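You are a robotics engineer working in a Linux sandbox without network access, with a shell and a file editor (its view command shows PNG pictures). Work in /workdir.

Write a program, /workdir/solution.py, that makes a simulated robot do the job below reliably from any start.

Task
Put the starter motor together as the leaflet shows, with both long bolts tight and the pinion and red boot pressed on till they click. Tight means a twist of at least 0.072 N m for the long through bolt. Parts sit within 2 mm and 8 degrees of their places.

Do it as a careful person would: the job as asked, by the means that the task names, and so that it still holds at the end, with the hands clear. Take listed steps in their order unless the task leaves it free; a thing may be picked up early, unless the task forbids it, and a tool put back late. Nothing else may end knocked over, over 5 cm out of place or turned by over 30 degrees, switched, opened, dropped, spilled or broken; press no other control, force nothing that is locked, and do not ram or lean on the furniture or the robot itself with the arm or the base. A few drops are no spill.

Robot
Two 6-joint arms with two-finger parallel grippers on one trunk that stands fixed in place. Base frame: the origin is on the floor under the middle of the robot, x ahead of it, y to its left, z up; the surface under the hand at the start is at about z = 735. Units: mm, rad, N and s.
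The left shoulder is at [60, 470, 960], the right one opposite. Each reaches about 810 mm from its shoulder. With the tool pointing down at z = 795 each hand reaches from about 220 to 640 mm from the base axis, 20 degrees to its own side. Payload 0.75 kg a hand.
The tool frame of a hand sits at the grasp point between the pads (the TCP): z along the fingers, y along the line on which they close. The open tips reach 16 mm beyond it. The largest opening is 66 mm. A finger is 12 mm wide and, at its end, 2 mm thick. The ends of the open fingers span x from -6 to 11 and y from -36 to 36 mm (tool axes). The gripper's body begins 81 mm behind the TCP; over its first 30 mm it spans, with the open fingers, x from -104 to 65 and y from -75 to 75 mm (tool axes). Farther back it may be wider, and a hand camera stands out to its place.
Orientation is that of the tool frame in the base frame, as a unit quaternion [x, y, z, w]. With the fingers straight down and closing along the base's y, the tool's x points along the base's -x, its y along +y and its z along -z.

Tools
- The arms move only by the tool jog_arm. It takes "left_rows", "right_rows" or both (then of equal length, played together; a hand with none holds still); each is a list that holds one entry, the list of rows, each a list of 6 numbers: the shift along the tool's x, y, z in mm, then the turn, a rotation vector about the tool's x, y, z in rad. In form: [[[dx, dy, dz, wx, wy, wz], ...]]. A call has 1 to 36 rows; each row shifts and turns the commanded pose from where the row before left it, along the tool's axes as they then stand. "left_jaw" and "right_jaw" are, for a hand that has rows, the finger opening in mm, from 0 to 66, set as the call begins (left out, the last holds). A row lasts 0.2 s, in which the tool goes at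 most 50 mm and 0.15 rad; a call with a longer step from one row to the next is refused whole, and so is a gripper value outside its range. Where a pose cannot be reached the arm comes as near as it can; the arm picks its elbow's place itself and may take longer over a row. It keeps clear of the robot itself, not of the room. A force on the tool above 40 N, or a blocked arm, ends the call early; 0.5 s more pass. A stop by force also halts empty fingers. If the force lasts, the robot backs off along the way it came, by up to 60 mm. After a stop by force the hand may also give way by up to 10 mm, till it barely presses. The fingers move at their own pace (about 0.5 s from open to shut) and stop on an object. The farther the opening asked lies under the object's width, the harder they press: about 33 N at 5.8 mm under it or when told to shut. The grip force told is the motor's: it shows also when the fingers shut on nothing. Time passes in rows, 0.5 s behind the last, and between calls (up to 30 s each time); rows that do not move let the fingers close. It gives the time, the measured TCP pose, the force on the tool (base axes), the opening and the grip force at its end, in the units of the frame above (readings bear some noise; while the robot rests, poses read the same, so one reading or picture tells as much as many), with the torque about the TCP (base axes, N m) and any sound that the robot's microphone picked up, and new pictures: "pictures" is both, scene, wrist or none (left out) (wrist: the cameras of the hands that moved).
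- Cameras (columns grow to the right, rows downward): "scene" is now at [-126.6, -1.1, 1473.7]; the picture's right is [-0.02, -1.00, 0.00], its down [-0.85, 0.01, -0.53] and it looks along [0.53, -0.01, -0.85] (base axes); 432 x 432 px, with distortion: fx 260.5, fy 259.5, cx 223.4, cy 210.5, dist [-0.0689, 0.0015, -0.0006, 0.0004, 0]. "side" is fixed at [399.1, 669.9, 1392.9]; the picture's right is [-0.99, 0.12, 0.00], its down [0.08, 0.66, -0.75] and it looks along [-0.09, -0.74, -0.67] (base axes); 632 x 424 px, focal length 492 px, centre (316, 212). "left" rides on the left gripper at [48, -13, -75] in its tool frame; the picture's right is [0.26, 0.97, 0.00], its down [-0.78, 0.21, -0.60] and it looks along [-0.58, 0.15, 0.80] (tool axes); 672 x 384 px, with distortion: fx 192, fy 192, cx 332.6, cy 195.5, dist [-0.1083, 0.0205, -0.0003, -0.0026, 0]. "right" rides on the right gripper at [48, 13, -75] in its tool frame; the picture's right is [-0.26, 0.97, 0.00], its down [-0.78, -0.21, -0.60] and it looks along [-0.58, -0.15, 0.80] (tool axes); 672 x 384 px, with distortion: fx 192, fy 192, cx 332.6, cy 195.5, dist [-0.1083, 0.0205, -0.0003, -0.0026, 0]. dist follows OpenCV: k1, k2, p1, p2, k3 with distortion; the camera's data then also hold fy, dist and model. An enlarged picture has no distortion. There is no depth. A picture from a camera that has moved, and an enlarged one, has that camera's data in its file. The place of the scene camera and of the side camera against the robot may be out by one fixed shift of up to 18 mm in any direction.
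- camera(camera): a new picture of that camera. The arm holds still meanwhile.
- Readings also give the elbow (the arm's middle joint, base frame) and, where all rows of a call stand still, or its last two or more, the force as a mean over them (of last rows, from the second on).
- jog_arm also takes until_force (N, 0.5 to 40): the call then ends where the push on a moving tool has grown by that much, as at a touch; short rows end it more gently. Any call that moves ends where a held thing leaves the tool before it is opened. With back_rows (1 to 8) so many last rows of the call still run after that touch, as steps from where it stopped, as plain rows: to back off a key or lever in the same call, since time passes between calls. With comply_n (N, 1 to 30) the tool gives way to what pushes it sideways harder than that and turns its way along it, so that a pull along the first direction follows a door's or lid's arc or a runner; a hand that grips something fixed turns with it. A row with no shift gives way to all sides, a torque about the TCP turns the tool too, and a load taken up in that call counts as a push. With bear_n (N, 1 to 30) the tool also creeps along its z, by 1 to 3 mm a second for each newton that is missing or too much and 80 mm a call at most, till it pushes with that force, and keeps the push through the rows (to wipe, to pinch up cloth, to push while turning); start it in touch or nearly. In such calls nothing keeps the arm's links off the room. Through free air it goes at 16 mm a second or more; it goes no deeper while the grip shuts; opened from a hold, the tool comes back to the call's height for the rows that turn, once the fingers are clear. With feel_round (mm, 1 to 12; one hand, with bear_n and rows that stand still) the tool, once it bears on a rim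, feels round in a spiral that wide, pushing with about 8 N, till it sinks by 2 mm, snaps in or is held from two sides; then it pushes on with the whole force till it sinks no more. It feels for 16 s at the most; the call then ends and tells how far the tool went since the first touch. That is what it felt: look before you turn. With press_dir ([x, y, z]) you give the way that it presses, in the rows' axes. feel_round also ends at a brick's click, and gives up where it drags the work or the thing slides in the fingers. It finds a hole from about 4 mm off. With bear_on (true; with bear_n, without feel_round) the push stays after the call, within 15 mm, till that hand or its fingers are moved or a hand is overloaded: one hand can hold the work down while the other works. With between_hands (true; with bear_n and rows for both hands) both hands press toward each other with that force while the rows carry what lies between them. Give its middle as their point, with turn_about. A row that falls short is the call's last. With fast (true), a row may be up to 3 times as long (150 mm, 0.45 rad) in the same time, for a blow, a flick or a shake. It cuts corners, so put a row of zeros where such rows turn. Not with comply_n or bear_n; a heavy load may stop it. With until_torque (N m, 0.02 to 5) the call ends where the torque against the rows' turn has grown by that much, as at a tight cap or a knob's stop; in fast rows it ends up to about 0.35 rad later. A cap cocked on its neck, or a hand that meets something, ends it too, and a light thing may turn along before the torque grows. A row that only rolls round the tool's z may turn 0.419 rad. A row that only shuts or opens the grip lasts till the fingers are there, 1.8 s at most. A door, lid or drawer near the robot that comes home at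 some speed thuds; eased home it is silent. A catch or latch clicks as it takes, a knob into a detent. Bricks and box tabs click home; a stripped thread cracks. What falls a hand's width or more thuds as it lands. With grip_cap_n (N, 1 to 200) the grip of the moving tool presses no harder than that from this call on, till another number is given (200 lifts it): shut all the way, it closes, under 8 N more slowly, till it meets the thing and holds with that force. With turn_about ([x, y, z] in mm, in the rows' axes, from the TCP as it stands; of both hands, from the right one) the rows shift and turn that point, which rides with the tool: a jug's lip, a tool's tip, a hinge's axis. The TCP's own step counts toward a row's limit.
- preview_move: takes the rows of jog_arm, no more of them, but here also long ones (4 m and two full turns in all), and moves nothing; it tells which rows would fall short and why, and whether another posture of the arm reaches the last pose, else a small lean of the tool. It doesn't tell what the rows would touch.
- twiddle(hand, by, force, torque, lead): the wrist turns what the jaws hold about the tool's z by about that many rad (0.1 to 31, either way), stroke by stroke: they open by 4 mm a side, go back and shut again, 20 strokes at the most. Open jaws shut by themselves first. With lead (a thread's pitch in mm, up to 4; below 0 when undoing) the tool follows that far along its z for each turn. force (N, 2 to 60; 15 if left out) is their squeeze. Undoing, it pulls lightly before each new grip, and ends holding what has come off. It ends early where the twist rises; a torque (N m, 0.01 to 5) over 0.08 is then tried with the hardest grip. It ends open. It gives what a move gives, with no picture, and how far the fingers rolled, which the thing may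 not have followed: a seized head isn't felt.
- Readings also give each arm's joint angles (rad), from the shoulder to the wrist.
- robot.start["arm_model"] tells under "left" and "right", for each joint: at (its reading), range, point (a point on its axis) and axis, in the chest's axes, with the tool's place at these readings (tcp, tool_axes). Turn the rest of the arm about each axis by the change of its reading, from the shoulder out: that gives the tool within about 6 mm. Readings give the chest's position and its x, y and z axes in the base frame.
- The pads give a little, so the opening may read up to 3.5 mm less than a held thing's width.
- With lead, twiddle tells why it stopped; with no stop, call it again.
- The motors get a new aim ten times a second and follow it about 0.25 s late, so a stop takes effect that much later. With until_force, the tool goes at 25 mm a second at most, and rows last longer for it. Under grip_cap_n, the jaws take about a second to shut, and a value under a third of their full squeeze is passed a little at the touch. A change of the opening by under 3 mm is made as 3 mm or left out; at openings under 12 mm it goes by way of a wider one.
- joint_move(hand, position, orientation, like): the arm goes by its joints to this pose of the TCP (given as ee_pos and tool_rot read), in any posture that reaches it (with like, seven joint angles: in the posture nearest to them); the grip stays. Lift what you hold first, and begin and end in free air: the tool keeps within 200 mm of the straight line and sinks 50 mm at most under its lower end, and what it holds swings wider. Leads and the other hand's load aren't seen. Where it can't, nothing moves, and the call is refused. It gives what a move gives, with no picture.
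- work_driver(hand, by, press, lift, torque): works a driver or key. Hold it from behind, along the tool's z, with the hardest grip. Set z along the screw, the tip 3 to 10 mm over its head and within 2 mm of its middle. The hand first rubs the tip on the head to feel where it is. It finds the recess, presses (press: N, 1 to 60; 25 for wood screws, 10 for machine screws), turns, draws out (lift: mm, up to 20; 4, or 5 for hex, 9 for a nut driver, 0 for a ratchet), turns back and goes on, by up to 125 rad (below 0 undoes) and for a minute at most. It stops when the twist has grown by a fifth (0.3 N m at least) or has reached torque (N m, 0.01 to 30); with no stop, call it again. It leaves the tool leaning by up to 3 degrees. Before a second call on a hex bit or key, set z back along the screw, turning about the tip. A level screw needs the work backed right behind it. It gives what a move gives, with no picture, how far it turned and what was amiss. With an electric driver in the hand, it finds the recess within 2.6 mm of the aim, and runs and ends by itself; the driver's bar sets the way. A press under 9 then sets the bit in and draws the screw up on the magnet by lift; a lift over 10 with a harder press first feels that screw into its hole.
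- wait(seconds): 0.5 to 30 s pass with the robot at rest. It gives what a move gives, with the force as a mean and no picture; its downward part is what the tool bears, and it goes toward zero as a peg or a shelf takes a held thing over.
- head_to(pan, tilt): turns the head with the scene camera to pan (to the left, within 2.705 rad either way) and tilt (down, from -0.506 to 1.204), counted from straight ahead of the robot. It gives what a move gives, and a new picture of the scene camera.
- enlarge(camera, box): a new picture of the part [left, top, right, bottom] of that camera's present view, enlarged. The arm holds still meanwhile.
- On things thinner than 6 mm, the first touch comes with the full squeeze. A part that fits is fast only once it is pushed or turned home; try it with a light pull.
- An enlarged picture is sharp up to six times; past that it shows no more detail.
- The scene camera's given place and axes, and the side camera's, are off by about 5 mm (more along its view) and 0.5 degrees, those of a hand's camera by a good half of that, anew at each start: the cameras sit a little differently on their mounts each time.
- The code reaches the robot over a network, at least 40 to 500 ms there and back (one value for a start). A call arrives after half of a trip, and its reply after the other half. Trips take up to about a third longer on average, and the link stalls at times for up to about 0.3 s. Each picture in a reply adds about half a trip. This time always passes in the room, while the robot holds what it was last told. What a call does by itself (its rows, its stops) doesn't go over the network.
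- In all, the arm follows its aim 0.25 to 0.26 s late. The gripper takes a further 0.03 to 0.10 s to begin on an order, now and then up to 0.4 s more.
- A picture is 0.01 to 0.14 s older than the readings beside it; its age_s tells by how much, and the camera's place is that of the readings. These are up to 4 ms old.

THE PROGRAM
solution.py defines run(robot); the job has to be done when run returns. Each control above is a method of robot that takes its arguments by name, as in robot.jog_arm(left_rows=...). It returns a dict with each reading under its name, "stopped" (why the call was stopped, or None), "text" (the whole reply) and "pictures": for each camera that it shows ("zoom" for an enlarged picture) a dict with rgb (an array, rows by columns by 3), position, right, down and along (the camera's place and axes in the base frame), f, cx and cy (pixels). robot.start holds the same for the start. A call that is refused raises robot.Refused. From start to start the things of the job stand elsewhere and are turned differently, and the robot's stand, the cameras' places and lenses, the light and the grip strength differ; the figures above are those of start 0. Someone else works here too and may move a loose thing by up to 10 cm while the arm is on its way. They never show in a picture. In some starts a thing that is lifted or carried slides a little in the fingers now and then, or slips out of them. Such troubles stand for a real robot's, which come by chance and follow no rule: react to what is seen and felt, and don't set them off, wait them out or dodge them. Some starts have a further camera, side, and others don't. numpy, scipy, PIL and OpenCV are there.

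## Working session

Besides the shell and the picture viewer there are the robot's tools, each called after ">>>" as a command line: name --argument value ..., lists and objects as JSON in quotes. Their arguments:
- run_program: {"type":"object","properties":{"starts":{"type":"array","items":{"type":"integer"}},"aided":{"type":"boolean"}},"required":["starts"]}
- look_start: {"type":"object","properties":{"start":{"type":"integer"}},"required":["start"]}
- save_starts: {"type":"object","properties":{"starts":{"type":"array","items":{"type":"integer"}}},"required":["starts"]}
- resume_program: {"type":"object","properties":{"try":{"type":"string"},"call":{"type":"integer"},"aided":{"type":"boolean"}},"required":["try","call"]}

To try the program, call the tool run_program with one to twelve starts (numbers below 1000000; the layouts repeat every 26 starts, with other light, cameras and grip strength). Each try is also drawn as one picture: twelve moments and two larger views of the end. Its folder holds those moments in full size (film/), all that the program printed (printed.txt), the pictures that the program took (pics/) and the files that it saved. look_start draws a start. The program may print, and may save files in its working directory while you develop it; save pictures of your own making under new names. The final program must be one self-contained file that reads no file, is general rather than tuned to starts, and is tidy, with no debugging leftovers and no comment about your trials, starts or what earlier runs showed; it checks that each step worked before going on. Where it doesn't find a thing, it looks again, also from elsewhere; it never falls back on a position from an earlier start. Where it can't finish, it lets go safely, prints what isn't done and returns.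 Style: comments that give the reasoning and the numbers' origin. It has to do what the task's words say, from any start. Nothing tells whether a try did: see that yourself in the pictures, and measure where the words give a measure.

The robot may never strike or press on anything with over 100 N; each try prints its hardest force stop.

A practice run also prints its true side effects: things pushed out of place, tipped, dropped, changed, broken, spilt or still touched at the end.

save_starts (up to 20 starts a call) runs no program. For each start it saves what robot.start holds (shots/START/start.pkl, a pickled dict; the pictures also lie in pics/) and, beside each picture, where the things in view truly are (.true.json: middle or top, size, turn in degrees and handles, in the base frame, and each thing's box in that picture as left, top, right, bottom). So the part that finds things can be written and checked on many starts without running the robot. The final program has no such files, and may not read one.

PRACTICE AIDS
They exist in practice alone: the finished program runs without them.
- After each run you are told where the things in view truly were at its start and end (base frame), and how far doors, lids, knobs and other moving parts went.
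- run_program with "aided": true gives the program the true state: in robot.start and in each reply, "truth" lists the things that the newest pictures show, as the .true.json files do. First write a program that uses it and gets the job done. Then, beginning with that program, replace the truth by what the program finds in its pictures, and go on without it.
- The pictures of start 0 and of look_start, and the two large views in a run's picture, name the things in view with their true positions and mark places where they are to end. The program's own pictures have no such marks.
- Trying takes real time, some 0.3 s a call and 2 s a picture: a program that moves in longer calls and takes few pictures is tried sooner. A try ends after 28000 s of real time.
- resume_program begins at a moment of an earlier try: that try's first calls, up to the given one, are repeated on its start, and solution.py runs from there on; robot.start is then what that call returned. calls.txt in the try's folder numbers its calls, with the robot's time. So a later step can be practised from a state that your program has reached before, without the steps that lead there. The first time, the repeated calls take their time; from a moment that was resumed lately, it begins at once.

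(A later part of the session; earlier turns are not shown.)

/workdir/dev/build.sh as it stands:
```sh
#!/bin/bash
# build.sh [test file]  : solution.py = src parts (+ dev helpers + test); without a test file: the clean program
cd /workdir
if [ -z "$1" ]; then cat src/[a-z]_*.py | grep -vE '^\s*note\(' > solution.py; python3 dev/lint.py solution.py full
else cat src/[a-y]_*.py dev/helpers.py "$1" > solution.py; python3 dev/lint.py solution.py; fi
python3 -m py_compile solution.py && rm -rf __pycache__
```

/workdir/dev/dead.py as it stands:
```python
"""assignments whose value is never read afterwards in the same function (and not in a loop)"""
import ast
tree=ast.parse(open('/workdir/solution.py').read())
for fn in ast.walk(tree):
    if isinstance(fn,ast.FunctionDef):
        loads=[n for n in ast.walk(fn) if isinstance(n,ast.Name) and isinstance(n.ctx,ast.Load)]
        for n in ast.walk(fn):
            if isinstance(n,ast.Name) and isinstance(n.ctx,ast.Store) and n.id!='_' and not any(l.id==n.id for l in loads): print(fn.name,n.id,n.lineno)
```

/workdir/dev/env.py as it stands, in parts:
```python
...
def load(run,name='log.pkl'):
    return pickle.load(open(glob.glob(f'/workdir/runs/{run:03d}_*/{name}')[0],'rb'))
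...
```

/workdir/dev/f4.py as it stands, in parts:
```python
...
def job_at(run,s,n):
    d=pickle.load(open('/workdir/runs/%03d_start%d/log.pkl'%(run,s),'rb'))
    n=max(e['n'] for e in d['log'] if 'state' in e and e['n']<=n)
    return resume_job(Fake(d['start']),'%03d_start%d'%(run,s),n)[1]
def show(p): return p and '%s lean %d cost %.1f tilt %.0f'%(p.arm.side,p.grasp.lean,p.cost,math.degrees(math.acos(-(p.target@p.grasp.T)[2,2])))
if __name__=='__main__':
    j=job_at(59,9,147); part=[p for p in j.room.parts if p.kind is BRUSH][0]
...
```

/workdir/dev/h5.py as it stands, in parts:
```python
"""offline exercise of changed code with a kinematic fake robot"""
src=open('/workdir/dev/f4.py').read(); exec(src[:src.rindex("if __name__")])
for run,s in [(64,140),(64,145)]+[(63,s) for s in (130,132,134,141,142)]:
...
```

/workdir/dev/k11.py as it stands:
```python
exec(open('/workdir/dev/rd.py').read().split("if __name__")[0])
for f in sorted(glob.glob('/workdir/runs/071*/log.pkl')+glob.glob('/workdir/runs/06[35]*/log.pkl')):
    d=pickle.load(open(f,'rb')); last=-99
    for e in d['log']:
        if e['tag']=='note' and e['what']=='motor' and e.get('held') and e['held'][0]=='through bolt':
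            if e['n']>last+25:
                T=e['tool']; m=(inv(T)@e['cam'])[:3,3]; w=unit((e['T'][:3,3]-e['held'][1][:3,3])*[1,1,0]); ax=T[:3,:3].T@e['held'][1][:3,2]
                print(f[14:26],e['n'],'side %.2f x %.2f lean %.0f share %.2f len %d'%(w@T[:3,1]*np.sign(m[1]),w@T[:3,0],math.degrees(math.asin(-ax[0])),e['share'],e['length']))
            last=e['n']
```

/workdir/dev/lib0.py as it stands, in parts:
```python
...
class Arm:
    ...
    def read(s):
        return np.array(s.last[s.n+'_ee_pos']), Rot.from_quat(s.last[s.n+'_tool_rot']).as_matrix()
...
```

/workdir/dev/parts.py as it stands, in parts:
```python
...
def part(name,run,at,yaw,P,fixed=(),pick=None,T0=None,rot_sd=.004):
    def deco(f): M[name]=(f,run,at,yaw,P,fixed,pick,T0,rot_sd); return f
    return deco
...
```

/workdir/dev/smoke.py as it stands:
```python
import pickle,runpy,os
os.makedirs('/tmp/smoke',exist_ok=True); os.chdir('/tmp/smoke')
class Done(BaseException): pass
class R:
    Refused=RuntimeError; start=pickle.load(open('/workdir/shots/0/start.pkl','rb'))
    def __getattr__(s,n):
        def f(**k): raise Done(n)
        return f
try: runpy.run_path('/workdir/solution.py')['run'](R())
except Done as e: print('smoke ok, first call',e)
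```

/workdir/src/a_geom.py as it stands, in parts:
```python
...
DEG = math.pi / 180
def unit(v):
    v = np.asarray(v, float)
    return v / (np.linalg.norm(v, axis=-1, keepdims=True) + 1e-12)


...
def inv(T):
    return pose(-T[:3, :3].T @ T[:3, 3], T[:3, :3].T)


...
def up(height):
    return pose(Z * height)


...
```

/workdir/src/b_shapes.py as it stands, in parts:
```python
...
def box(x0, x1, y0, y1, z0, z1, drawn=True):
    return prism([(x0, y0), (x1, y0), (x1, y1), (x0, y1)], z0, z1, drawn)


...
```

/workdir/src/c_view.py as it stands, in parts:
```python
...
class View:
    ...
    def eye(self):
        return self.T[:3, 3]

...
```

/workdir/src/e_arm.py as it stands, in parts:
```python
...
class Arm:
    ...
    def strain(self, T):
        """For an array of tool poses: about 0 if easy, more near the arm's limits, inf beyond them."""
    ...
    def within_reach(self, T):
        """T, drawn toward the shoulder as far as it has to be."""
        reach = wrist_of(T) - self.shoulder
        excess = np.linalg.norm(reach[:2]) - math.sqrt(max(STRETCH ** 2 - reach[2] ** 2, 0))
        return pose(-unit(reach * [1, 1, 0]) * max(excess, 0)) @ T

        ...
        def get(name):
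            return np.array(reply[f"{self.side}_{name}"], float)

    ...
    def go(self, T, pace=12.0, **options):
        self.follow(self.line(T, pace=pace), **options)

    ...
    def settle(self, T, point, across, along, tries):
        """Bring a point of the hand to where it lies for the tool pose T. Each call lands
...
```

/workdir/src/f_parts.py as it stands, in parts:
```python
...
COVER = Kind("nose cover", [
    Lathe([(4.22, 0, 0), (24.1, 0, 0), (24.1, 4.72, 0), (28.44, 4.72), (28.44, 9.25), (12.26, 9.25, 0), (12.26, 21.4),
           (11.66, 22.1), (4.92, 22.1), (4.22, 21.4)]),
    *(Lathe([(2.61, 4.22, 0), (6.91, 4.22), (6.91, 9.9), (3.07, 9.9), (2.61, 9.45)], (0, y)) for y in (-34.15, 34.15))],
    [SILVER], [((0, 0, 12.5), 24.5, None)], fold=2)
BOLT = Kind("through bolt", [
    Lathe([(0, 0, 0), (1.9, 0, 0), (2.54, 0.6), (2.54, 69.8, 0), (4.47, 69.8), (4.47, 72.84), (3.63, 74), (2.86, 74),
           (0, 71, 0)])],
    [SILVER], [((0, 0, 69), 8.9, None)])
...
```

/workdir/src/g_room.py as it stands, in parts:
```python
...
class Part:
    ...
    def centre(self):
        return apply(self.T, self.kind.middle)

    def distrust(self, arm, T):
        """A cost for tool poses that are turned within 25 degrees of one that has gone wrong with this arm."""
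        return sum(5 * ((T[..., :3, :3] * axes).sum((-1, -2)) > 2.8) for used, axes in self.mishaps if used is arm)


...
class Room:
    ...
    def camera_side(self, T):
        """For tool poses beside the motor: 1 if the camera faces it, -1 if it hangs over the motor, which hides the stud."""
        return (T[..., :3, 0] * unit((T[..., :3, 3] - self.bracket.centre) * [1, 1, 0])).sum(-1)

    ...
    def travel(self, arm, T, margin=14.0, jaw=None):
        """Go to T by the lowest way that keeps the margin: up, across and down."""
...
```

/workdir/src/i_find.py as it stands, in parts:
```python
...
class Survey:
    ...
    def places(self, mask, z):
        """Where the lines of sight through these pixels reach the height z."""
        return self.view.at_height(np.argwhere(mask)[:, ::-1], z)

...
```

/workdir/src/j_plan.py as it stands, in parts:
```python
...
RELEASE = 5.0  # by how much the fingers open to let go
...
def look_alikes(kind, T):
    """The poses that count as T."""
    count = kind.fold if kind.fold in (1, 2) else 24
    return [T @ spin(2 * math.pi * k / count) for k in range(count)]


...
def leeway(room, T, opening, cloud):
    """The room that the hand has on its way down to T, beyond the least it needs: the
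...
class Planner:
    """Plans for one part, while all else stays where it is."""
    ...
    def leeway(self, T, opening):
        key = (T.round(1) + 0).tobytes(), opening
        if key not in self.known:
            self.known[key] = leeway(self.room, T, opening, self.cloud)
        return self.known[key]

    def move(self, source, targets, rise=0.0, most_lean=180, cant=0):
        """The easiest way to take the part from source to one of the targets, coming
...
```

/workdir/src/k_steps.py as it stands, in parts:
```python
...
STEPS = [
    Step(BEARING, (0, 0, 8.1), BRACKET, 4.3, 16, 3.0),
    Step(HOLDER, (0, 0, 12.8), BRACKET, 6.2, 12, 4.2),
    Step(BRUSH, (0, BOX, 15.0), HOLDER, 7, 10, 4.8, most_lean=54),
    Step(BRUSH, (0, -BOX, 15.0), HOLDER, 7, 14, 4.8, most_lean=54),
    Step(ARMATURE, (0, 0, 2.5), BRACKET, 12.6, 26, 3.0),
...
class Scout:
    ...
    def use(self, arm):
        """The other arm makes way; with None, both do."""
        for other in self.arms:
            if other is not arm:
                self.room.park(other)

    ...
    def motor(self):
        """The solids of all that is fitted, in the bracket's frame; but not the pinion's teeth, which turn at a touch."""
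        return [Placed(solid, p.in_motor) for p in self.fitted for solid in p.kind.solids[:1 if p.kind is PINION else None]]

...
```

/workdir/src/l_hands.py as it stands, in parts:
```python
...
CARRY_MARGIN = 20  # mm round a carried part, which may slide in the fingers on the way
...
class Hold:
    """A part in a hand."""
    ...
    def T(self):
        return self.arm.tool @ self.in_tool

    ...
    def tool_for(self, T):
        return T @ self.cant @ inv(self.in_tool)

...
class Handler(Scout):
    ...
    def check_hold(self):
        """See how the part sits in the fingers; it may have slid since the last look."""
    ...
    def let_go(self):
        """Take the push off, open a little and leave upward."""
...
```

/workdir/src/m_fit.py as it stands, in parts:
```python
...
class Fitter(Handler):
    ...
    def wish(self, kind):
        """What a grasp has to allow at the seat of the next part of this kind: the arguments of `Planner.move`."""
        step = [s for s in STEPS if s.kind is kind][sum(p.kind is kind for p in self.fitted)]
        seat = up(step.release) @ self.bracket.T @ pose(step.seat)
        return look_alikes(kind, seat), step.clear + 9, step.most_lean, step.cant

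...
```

```bash
cd /workdir; cp -r src bak/src_19pre; python3 - <<'E'
import glob
def sub(pat,old,new):
    f=glob.glob('src/'+pat+'*')[0]; s=open(f).read(); assert s.count(old)==1,(f,old,s.count(old)); open(f,'w').write(s.replace(old,new))
sub('j_plan','''            costs += 5 * self.room.camera_side(places) ** 2
''','''            costs += 5 * self.room.camera_side(places) ** 2
            # The finger on the camera's side hides a motor that lies behind it, unless the camera leans out by some 12 degrees.
            inward = (places[..., :3, 1] * unit((self.room.bracket.centre - places[..., :3, 3]) * [1, 1, 0])).sum(-1)
            costs += [2.5 * np.maximum(inward * np.sign(arm.mount[1, 3]), 0) * np.clip(1 + places[..., 2, 0] / math.sin(12 * DEG), 0, 1.5)
                      for arm in self.arms]
''')
sub('m_fit','''    def insert(self, step):
''','''    def turn_aside(self, step):
        """Choose another of the turns in which the held part may go in, if the hand can do one."""
        hold, arm, cloud = self.hold, self.hold.arm, self.room.cloud()
        hold.part.mishaps.append((arm, hold.tool_for(hold.target)[:3, :3]))
        targets = look_alikes(step.kind, hold.target)
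        tools = np.array([hold.tool_for(T) for T in targets])
        costs = arm.strain(tools) + arm.strain(up(step.clear + 9) @ tools) + 3 * hold.part.distrust(arm, tools)
        for k in np.argsort(costs)[:np.isfinite(costs).sum()]:
            if leeway(self.room, tools[k], min(hold.grasp.width + RELEASE, 66), cloud) >= 0:
                hold.target = targets[k]
                return

    def insert(self, step):
''')
sub('n_job','''            self.insert(step)
            self.let_go()
''','''            try:
                self.insert(step)
            except Lost:
                # The hand's own fingers may have hidden the motor.
                self.turn_aside(step)
                raise
            self.let_go()
''')
sub('l_hands','''        self.room.travel(hold.arm, hold.tool_for(up(20) @ T), CARRY_MARGIN)
        # Even if it is not seen, it is better set down than let fall.
        with contextlib.suppress(Trouble):
            self.check_hold()
''','''        depth = BLOCK_HEIGHT * (hold.part.kind is BOLT and T[2, 2] > 0.9)
        self.room.travel(hold.arm, hold.arm.within_reach(hold.tool_for(up(depth + 20) @ T)), CARRY_MARGIN)
        # Even if it is not seen, it is better set down than let fall.
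        with contextlib.suppress(Trouble):
            self.check_hold()
        if depth:
            # An upright bolt goes back into its hole in the block.
            hold.arm.go(hold.tool_for(up(depth + 6) @ T))
            hold.arm.settle(hold.tool_for(up(depth + 3) @ T), hold.in_tool[:3, 3], across=0.4, along=1.3, tries=6)
            for height in range(depth - 3, 6, -8):
                hold.arm.go(hold.tool_for(up(height) @ T), free=False)
''')
sub('f_parts','FIXTURES = [box(89, 111, -266, -194, 0, 50),','BLOCK_HEIGHT = 50  # of the block in which the bolts stand\nFIXTURES = [box(89, 111, -266, -194, 0, BLOCK_HEIGHT),')
sub('n_job','''        # Only a grasp that was chosen for a seat in the motor is of further use.
''','''            # A bolt is easily dropped on the way back into its block, so it is rather kept and tried turned another way.
            put_back = put_back and not (self.hold and hold.part.kind is BOLT)
        # Only a grasp that was chosen for a seat in the motor is of further use.
''')
E
sed -n 138,150p src/f_parts*; grep -n "class Lost" -B6 -A6 src/*.py | head -40; grep -n "def within_reach" -A16 src/e_arm*; grep -n "def unit" -A4 src/a_geom*
cat > dev/k12.py <<'E'
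exec(open('/workdir/dev/f4.py').read().split("if __name__=='__main__'")[0])
import importlib
for f in sorted(glob.glob('/workdir/runs/071*/log.pkl')+glob.glob('/workdir/runs/06[35]*/log.pkl'))[:9]:
    d=pickle.load(open(f,'rb')); run,s=int(f[14:17]),int(f.split('start')[1].split('/')[0])
    ns=[e['n'] for e in d['log'] if e['tag']=='note' and e['what']=='plan' and e.get('kind')=='through bolt']
    for n in ns[:2]:
        try:
            j=job_at(run,s,n); part=min([p for p in j.room.parts if p.kind is BOLT and p.in_motor is None],key=lambda p:-p.centre[1])
            if sum(p.kind is COVER for p in j.fitted)==0: print('early state'); continue
            w=j.wish(BOLT); p=Planner(j.room,j.arms,part).move(part.T,*w)
            def desc(T,arm): 
                u=unit((j.bracket.centre-T[:3,3])*[1,1,0]); return 'side %.2f x %.2f lean %.0f'%(u@T[:3,1]*np.sign(arm.mount[1,3]),u@T[:3,0],math.degrees(math.asin(-T[2,0])))
            out=[run,s,n,show(p),desc(p.target@p.grasp.T,p.arm)]
            h=Hold.__new__(Hold); h.arm,h.grasp,h.target,h.part,h.source=p.arm,p.grasp,p.target,part,part.T; h.in_tool=inv(p.grasp.T); h.cant=np.eye(4); p.arm.hold=h; part.T=None
            step=[s_ for s_ in STEPS if s_.kind is BOLT][sum(q.kind is BOLT for q in j.fitted)]
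            for k in range(3):
                j.turn_aside(step); out.append('| '+desc(h.tool_for(h.target),p.arm))
            print(*out)
        except Exception as e: print(run,s,n,'ERR',repr(e))
E
timeout 150 python3 dev/k12.py
```

```text
# The parts board, with its top at z = 0: the bolts' block, the armature's stand and the ring's rails.
BOARD_SIZE = 145, 300  # half its depth and width
BOARD = box(-BOARD_SIZE[0], BOARD_SIZE[0], -BOARD_SIZE[1], BOARD_SIZE[1], -10, 0)
BLOCK_HEIGHT = 50  # of the block in which the bolts stand
FIXTURES = [box(89, 111, -266, -194, 0, BLOCK_HEIGHT), box(90, 120, 105, 135, 0, 16),
            box(-58, -2, 239, 243, 0, 8), box(-58, -2, 267, 271, 0, 8)]
BOARD_THICKNESS = 10.0
# Where the board's rails and holes can hold a part's foot.
RESTS = {BEARING: [(-30, 100, 8)], HOLDER: [(-30, 175, 8)], RING: [(-30, 255, 8)], SHIM: [(-30, -95, 8)],
         ARMATURE: [(105, 120, 4)], BOLT: [(100, -205, 0), (100, -255, 0)]}
# The leaflet is an A3 sheet that leans back by 25 degrees; the middle of its foot is the origin.
LEAFLET = Hull([(x, y, z) for x, z in ((-1, 0), (193, 0), (115, 270)) for y in (-215, 215)], False)
src/e_arm.py-16-
src/e_arm.py-17-
src/e_arm.py-18-class Trouble(Exception):
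src/e_arm.py-19-    """A step did not go as it should."""
src/e_arm.py-20-
src/e_arm.py-21-
src/e_arm.py:22:class Lost(Trouble):
src/e_arm.py-23-    """The motor is not where it was last seen."""
src/e_arm.py-24-
src/e_arm.py-25-
src/e_arm.py-26-class Missing(Trouble):
src/e_arm.py-27-    """A part is nowhere on the bench."""
src/e_arm.py-28-
129:    def within_reach(self, T):
130-        """T, drawn toward the shoulder as far as it has to be."""
131-        reach = wrist_of(T) - self.shoulder
132-        excess = np.linalg.norm(reach[:2]) - math.sqrt(max(STRETCH ** 2 - reach[2] ** 2, 0))
133-        return pose(-unit(reach * [1, 1, 0]) * max(excess, 0)) @ T
134-
135-    # -- readings and pictures
136-
137-    def take(self, reply):
138-        def get(name):
139-            return np.array(reply[f"{self.side}_{name}"], float)
140-
141-        self.reply, self.seen_from_camera = reply, None
142-        self.clicked |= any(sound in str(reply.get("heard")) for sound in ("snap", "click"))
143-        self.read = pose(get("ee_pos"), Rotation.from_quat(get("tool_rot")).as_matrix())
144-        # Angles and orientation are good to 0.7 mrad, the position to 0.05 mm: weigh them so.
145-        angles = get("joint angles")[MOVING_JOINTS]
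28:def unit(v):
29-    v = np.asarray(v, float)
30-    return v / (np.linalg.norm(v, axis=-1, keepdims=True) + 1e-12)
31-
32-
63 130 474 right lean 18 cost 2.0 tilt 18 side -0.98 x 0.20 lean 18 | side -0.53 x 0.81 lean 18 | side -0.02 x 0.95 lean 18 | side 0.50 x 0.82 lean 18
63 130 514 right lean 12 cost 0.6 tilt 12 side 1.00 x -0.01 lean 12 | side 0.49 x -0.85 lean 12 | side 0.86 x -0.50 lean 12 | side -0.02 x -0.98 lean 12
63 131 391 right lean 0 cost 0.1 tilt 0 side -1.00 x 0.10 lean 0 | side -0.66 x 0.75 lean 0 | side -0.24 x 0.97 lean 0 | side 0.23 x 0.97 lean -0
63 131 429 right lean 12 cost 0.6 tilt 12 side 1.00 x 0.01 lean 12 | side 0.72 x -0.68 lean 12 | side 0.27 x -0.94 lean 12 | side -0.26 x -0.95 lean 12
63 132 437 right lean 24 cost 3.1 tilt 24 side -0.90 x 0.39 lean 24 | side -0.54 x 0.76 lean 24 | side -0.00 x 0.91 lean 24 | side -1.00 x -0.08 lean 24
63 132 475 right lean 12 cost 0.9 tilt 12 side 1.00 x 0.00 lean 12 | side 0.49 x -0.85 lean 13 | side 0.86 x -0.49 lean 13 | side -0.01 x -0.98 lean 13
63 134 417 right lean 18 cost 1.7 tilt 18 side -0.98 x 0.20 lean 18 | side -0.53 x 0.81 lean 18 | side -0.01 x 0.95 lean 18 | side 0.51 x 0.82 lean 18
63 134 471 right lean 12 cost 0.7 tilt 12 side 1.00 x 0.02 lean 12 | side 0.51 x -0.84 lean 12 | side 0.87 x -0.48 lean 12 | side 0.01 x -0.98 lean 12
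63 135 544 right lean 6 cost 0.5 tilt 6 side -1.00 x 0.05 lean 6 | side -0.68 x 0.73 lean 6 | side -0.25 x 0.96 lean 6 | side 0.24 x 0.97 lean 6
63 135 585 right lean 12 cost 0.5 tilt 12 side 1.00 x -0.00 lean 12 | side 0.70 x -0.70 lean 12 | side 0.25 x -0.95 lean 12 | side -0.27 x -0.94 lean 12
63 136 484 right lean 42 cost 11.2 tilt 42 side -0.95 x 0.23 lean 42 | side -0.01 x 0.74 lean 42 | side -0.95 x 0.23 lean 42 | side -0.01 x 0.74 lean 42
63 136 527 right lean 24 cost 4.8 tilt 24 side 0.82 x -0.52 lean 24 | side 0.45 x -0.81 lean 24 | side -0.02 x -0.91 lean 24 | side 0.99 x -0.09 lean 24
63 141 369 right lean 30 cost 10.3 tilt 30 side -0.56 x 0.72 lean 30 | side -0.00 x 0.87 lean 30 | side -0.92 x 0.34 lean 30 | side -0.56 x 0.72 lean 30
63 141 408 right lean 24 cost 3.9 tilt 24 side 0.82 x -0.51 lean 24 | side 0.46 x -0.81 lean 24 | side -0.01 x -0.91 lean 24 | side 1.00 x -0.08 lean 24
63 142 418 right lean 24 cost 3.6 tilt 24 side -0.91 x 0.39 lean 24 | side -0.55 x 0.77 lean 24 | side -0.01 x 0.91 lean 24 | side -1.00 x -0.09 lean 24
63 142 454 right lean 12 cost 1.0 tilt 12 side 0.97 x -0.24 lean 12 | side 0.51 x -0.84 lean 12 | side 0.00 x -0.98 lean 12 | side -0.50 x -0.85 lean 12
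```

```bash
cd /workdir; python3 dev/k11.py | awk '$4>0.5' | sort -k8 -n; dev/build.sh | grep -v unused | tail; python3 dev/smoke.py; python3 dev/dead.py | tail -5; grep -n "def rods" -A32 solution.py; wc solution.py
```

```text
065_start159 432 side 1.00 x 0.01 lean -1 share 0.46 len 4188
065_start163 459 side 1.00 x -0.05 lean -1 share 0.46 len 4191
065_start177 426 side 1.00 x -0.04 lean -1 share 0.45 len 4056
065_start180 430 side 0.96 x -0.29 lean -1 share 0.42 len 4227
071_start212 521 side 1.00 x -0.04 lean -1 share 0.49 len 3987
071_start213 470 side 1.00 x -0.03 lean -1 share 0.50 len 4044
071_start218 496 side 1.00 x -0.00 lean -1 share 0.55 len 4068
063_start134 483 side 0.95 x -0.33 lean -0 share 0.44 len 4323
065_start175 429 side 1.00 x -0.00 lean -0 share 0.54 len 4083
065_start176 447 side 1.00 x 0.02 lean 0 share 0.53 len 4041
071_start211 500 side 1.00 x -0.01 lean -0 share 0.51 len 4311
071_start215 442 side 1.00 x -0.02 lean 0 share 0.49 len 4260
063_start135 600 side 1.00 x -0.09 lean 1 share 0.50 len 4191
071_start208 518 side 1.00 x 0.02 lean 3 share 0.51 len 4077
063_start130 529 side 1.00 x 0.01 lean 5 share 0.52 len 4143
065_start173 544 side 0.97 x -0.26 lean 5 share 0.50 len 4527
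063_start144 475 side 1.00 x 0.07 lean 6 share 0.55 len 4182
063_start132 488 side 1.00 x -0.00 lean 11 share 0.48 len 3999
063_start146 414 side 0.99 x -0.14 lean 11 share 0.46 len 4365
065_start181 534 side 0.96 x -0.28 lean 11 share 0.43 len 4389
071_start210 431 side 0.97 x -0.25 lean 11 share 0.48 len 4389
065_start178 464 side 0.96 x -0.27 lean 12 share 0.58 len 4311
071_start219 415 side 0.87 x -0.47 lean 17 share 0.51 len 4410
065_start164 464 side 0.95 x -0.28 lean 18 share 0.56 len 4089
071_start216 524 side 0.94 x -0.32 lean 18 share 0.52 len 4098
063_start136 543 side 0.83 x -0.51 lean 23 share 0.47 len 4308
063_start141 421 side 0.83 x -0.48 lean 24 share 0.51 len 4197
065_start174 430 side 0.73 x -0.63 lean 24 share 0.54 len 3813
071_start214 464 side 0.85 x -0.48 lean 24 share 0.43 len 4188
unread attributes set()
smoke ok, first call joint_move
1432:def rods(view, mask, room, like=None):
1433-    """Poses for a fallen bolt: the streaks in this mask that are about as long as it.
1434-    The head is at the thicker end, or at the same end as in the pose `like`."""
1435-    # Left out: the hairline where the colours of board and bench mix, and all broad things that a bolt may touch.
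1436-    broad = 6 * view.scale(view.at_height(np.array([view.width, view.height]) / 2, BOARD_Z)[0])
1437-    mask = opened(mask & ~grown(opened(mask, broad), broad / 2), 1.2)
1438-    _, labels, stats, _ = cv2.connectedComponentsWithStats(mask.astype(np.uint8))
1439-    for label in 1 + np.flatnonzero(stats[1:, cv2.CC_STAT_AREA] > 200):
1440-        pixels = np.argwhere(labels == label)[:, ::-1]
1441-        level = room.floor(view.at_height(pixels.mean(0), BOARD_Z))[0] + BOLT.radius
1442-        points = view.at_height(pixels, level)
1443-        middle = points.mean(0)
1444-        axes = np.linalg.eigh(np.cov(points.T))[1].T[::-1]
1445-        along, across, _ = axes @ (points - middle).T
1446-        if not 45 < np.ptp(along) < 88 or across.std() > 2.5:
1447-            continue
1448-        ends = [np.ptp(across[way * along > (way * along).max() - 6]) for way in (-1, 1)]
1449-        if like is not None or max(ends) > 1.25 * np.ptp(across[np.abs(along) < 4]):
1450-            axis = axes[0] * np.sign(ends[1] - ends[0] + 1e-6 if like is None else axes[0] @ like[:3, 2])
1451-            T = pose(middle, align(Z, axis)) @ pose(-BOLT.middle)
1452-            drawn = view.at_height(view.project(apply(T, BOLT.outline)), level)
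1453-            yield pose(axis * ((points @ axis).max() - (drawn @ axis).max())) @ T
1454-
1455-
1456-def fallen_bolt(T, view, room, others, turned_so=False):
1457-    """The pose of a bolt that lies near T, or None. Seen from the side it shows no good
1458-    edges, since its thread is striped and as dark as its shadow; so it is told by its hue."""
1459-    view = view.reduced(0.5)
1460-    hues = tints(view.rgb)[..., :2]
1461-    mask = np.linalg.norm(hues - np.median(hues, axis=(0, 1)), axis=2) > 0.11
1462-    for body in (*others, *view.near):
1463-        mask &= ~grown(view.mask(body), 3)
1464-    return next((P for P in rods(view, mask, room, T if turned_so else None)
  2839  19258 146429 solution.py
```

```bash
cd /workdir; cp solution.py bak/solution_B.py; cp -r src bak/src_19; grep -n "note(" solution.py | head
```

```text
(no output)
```

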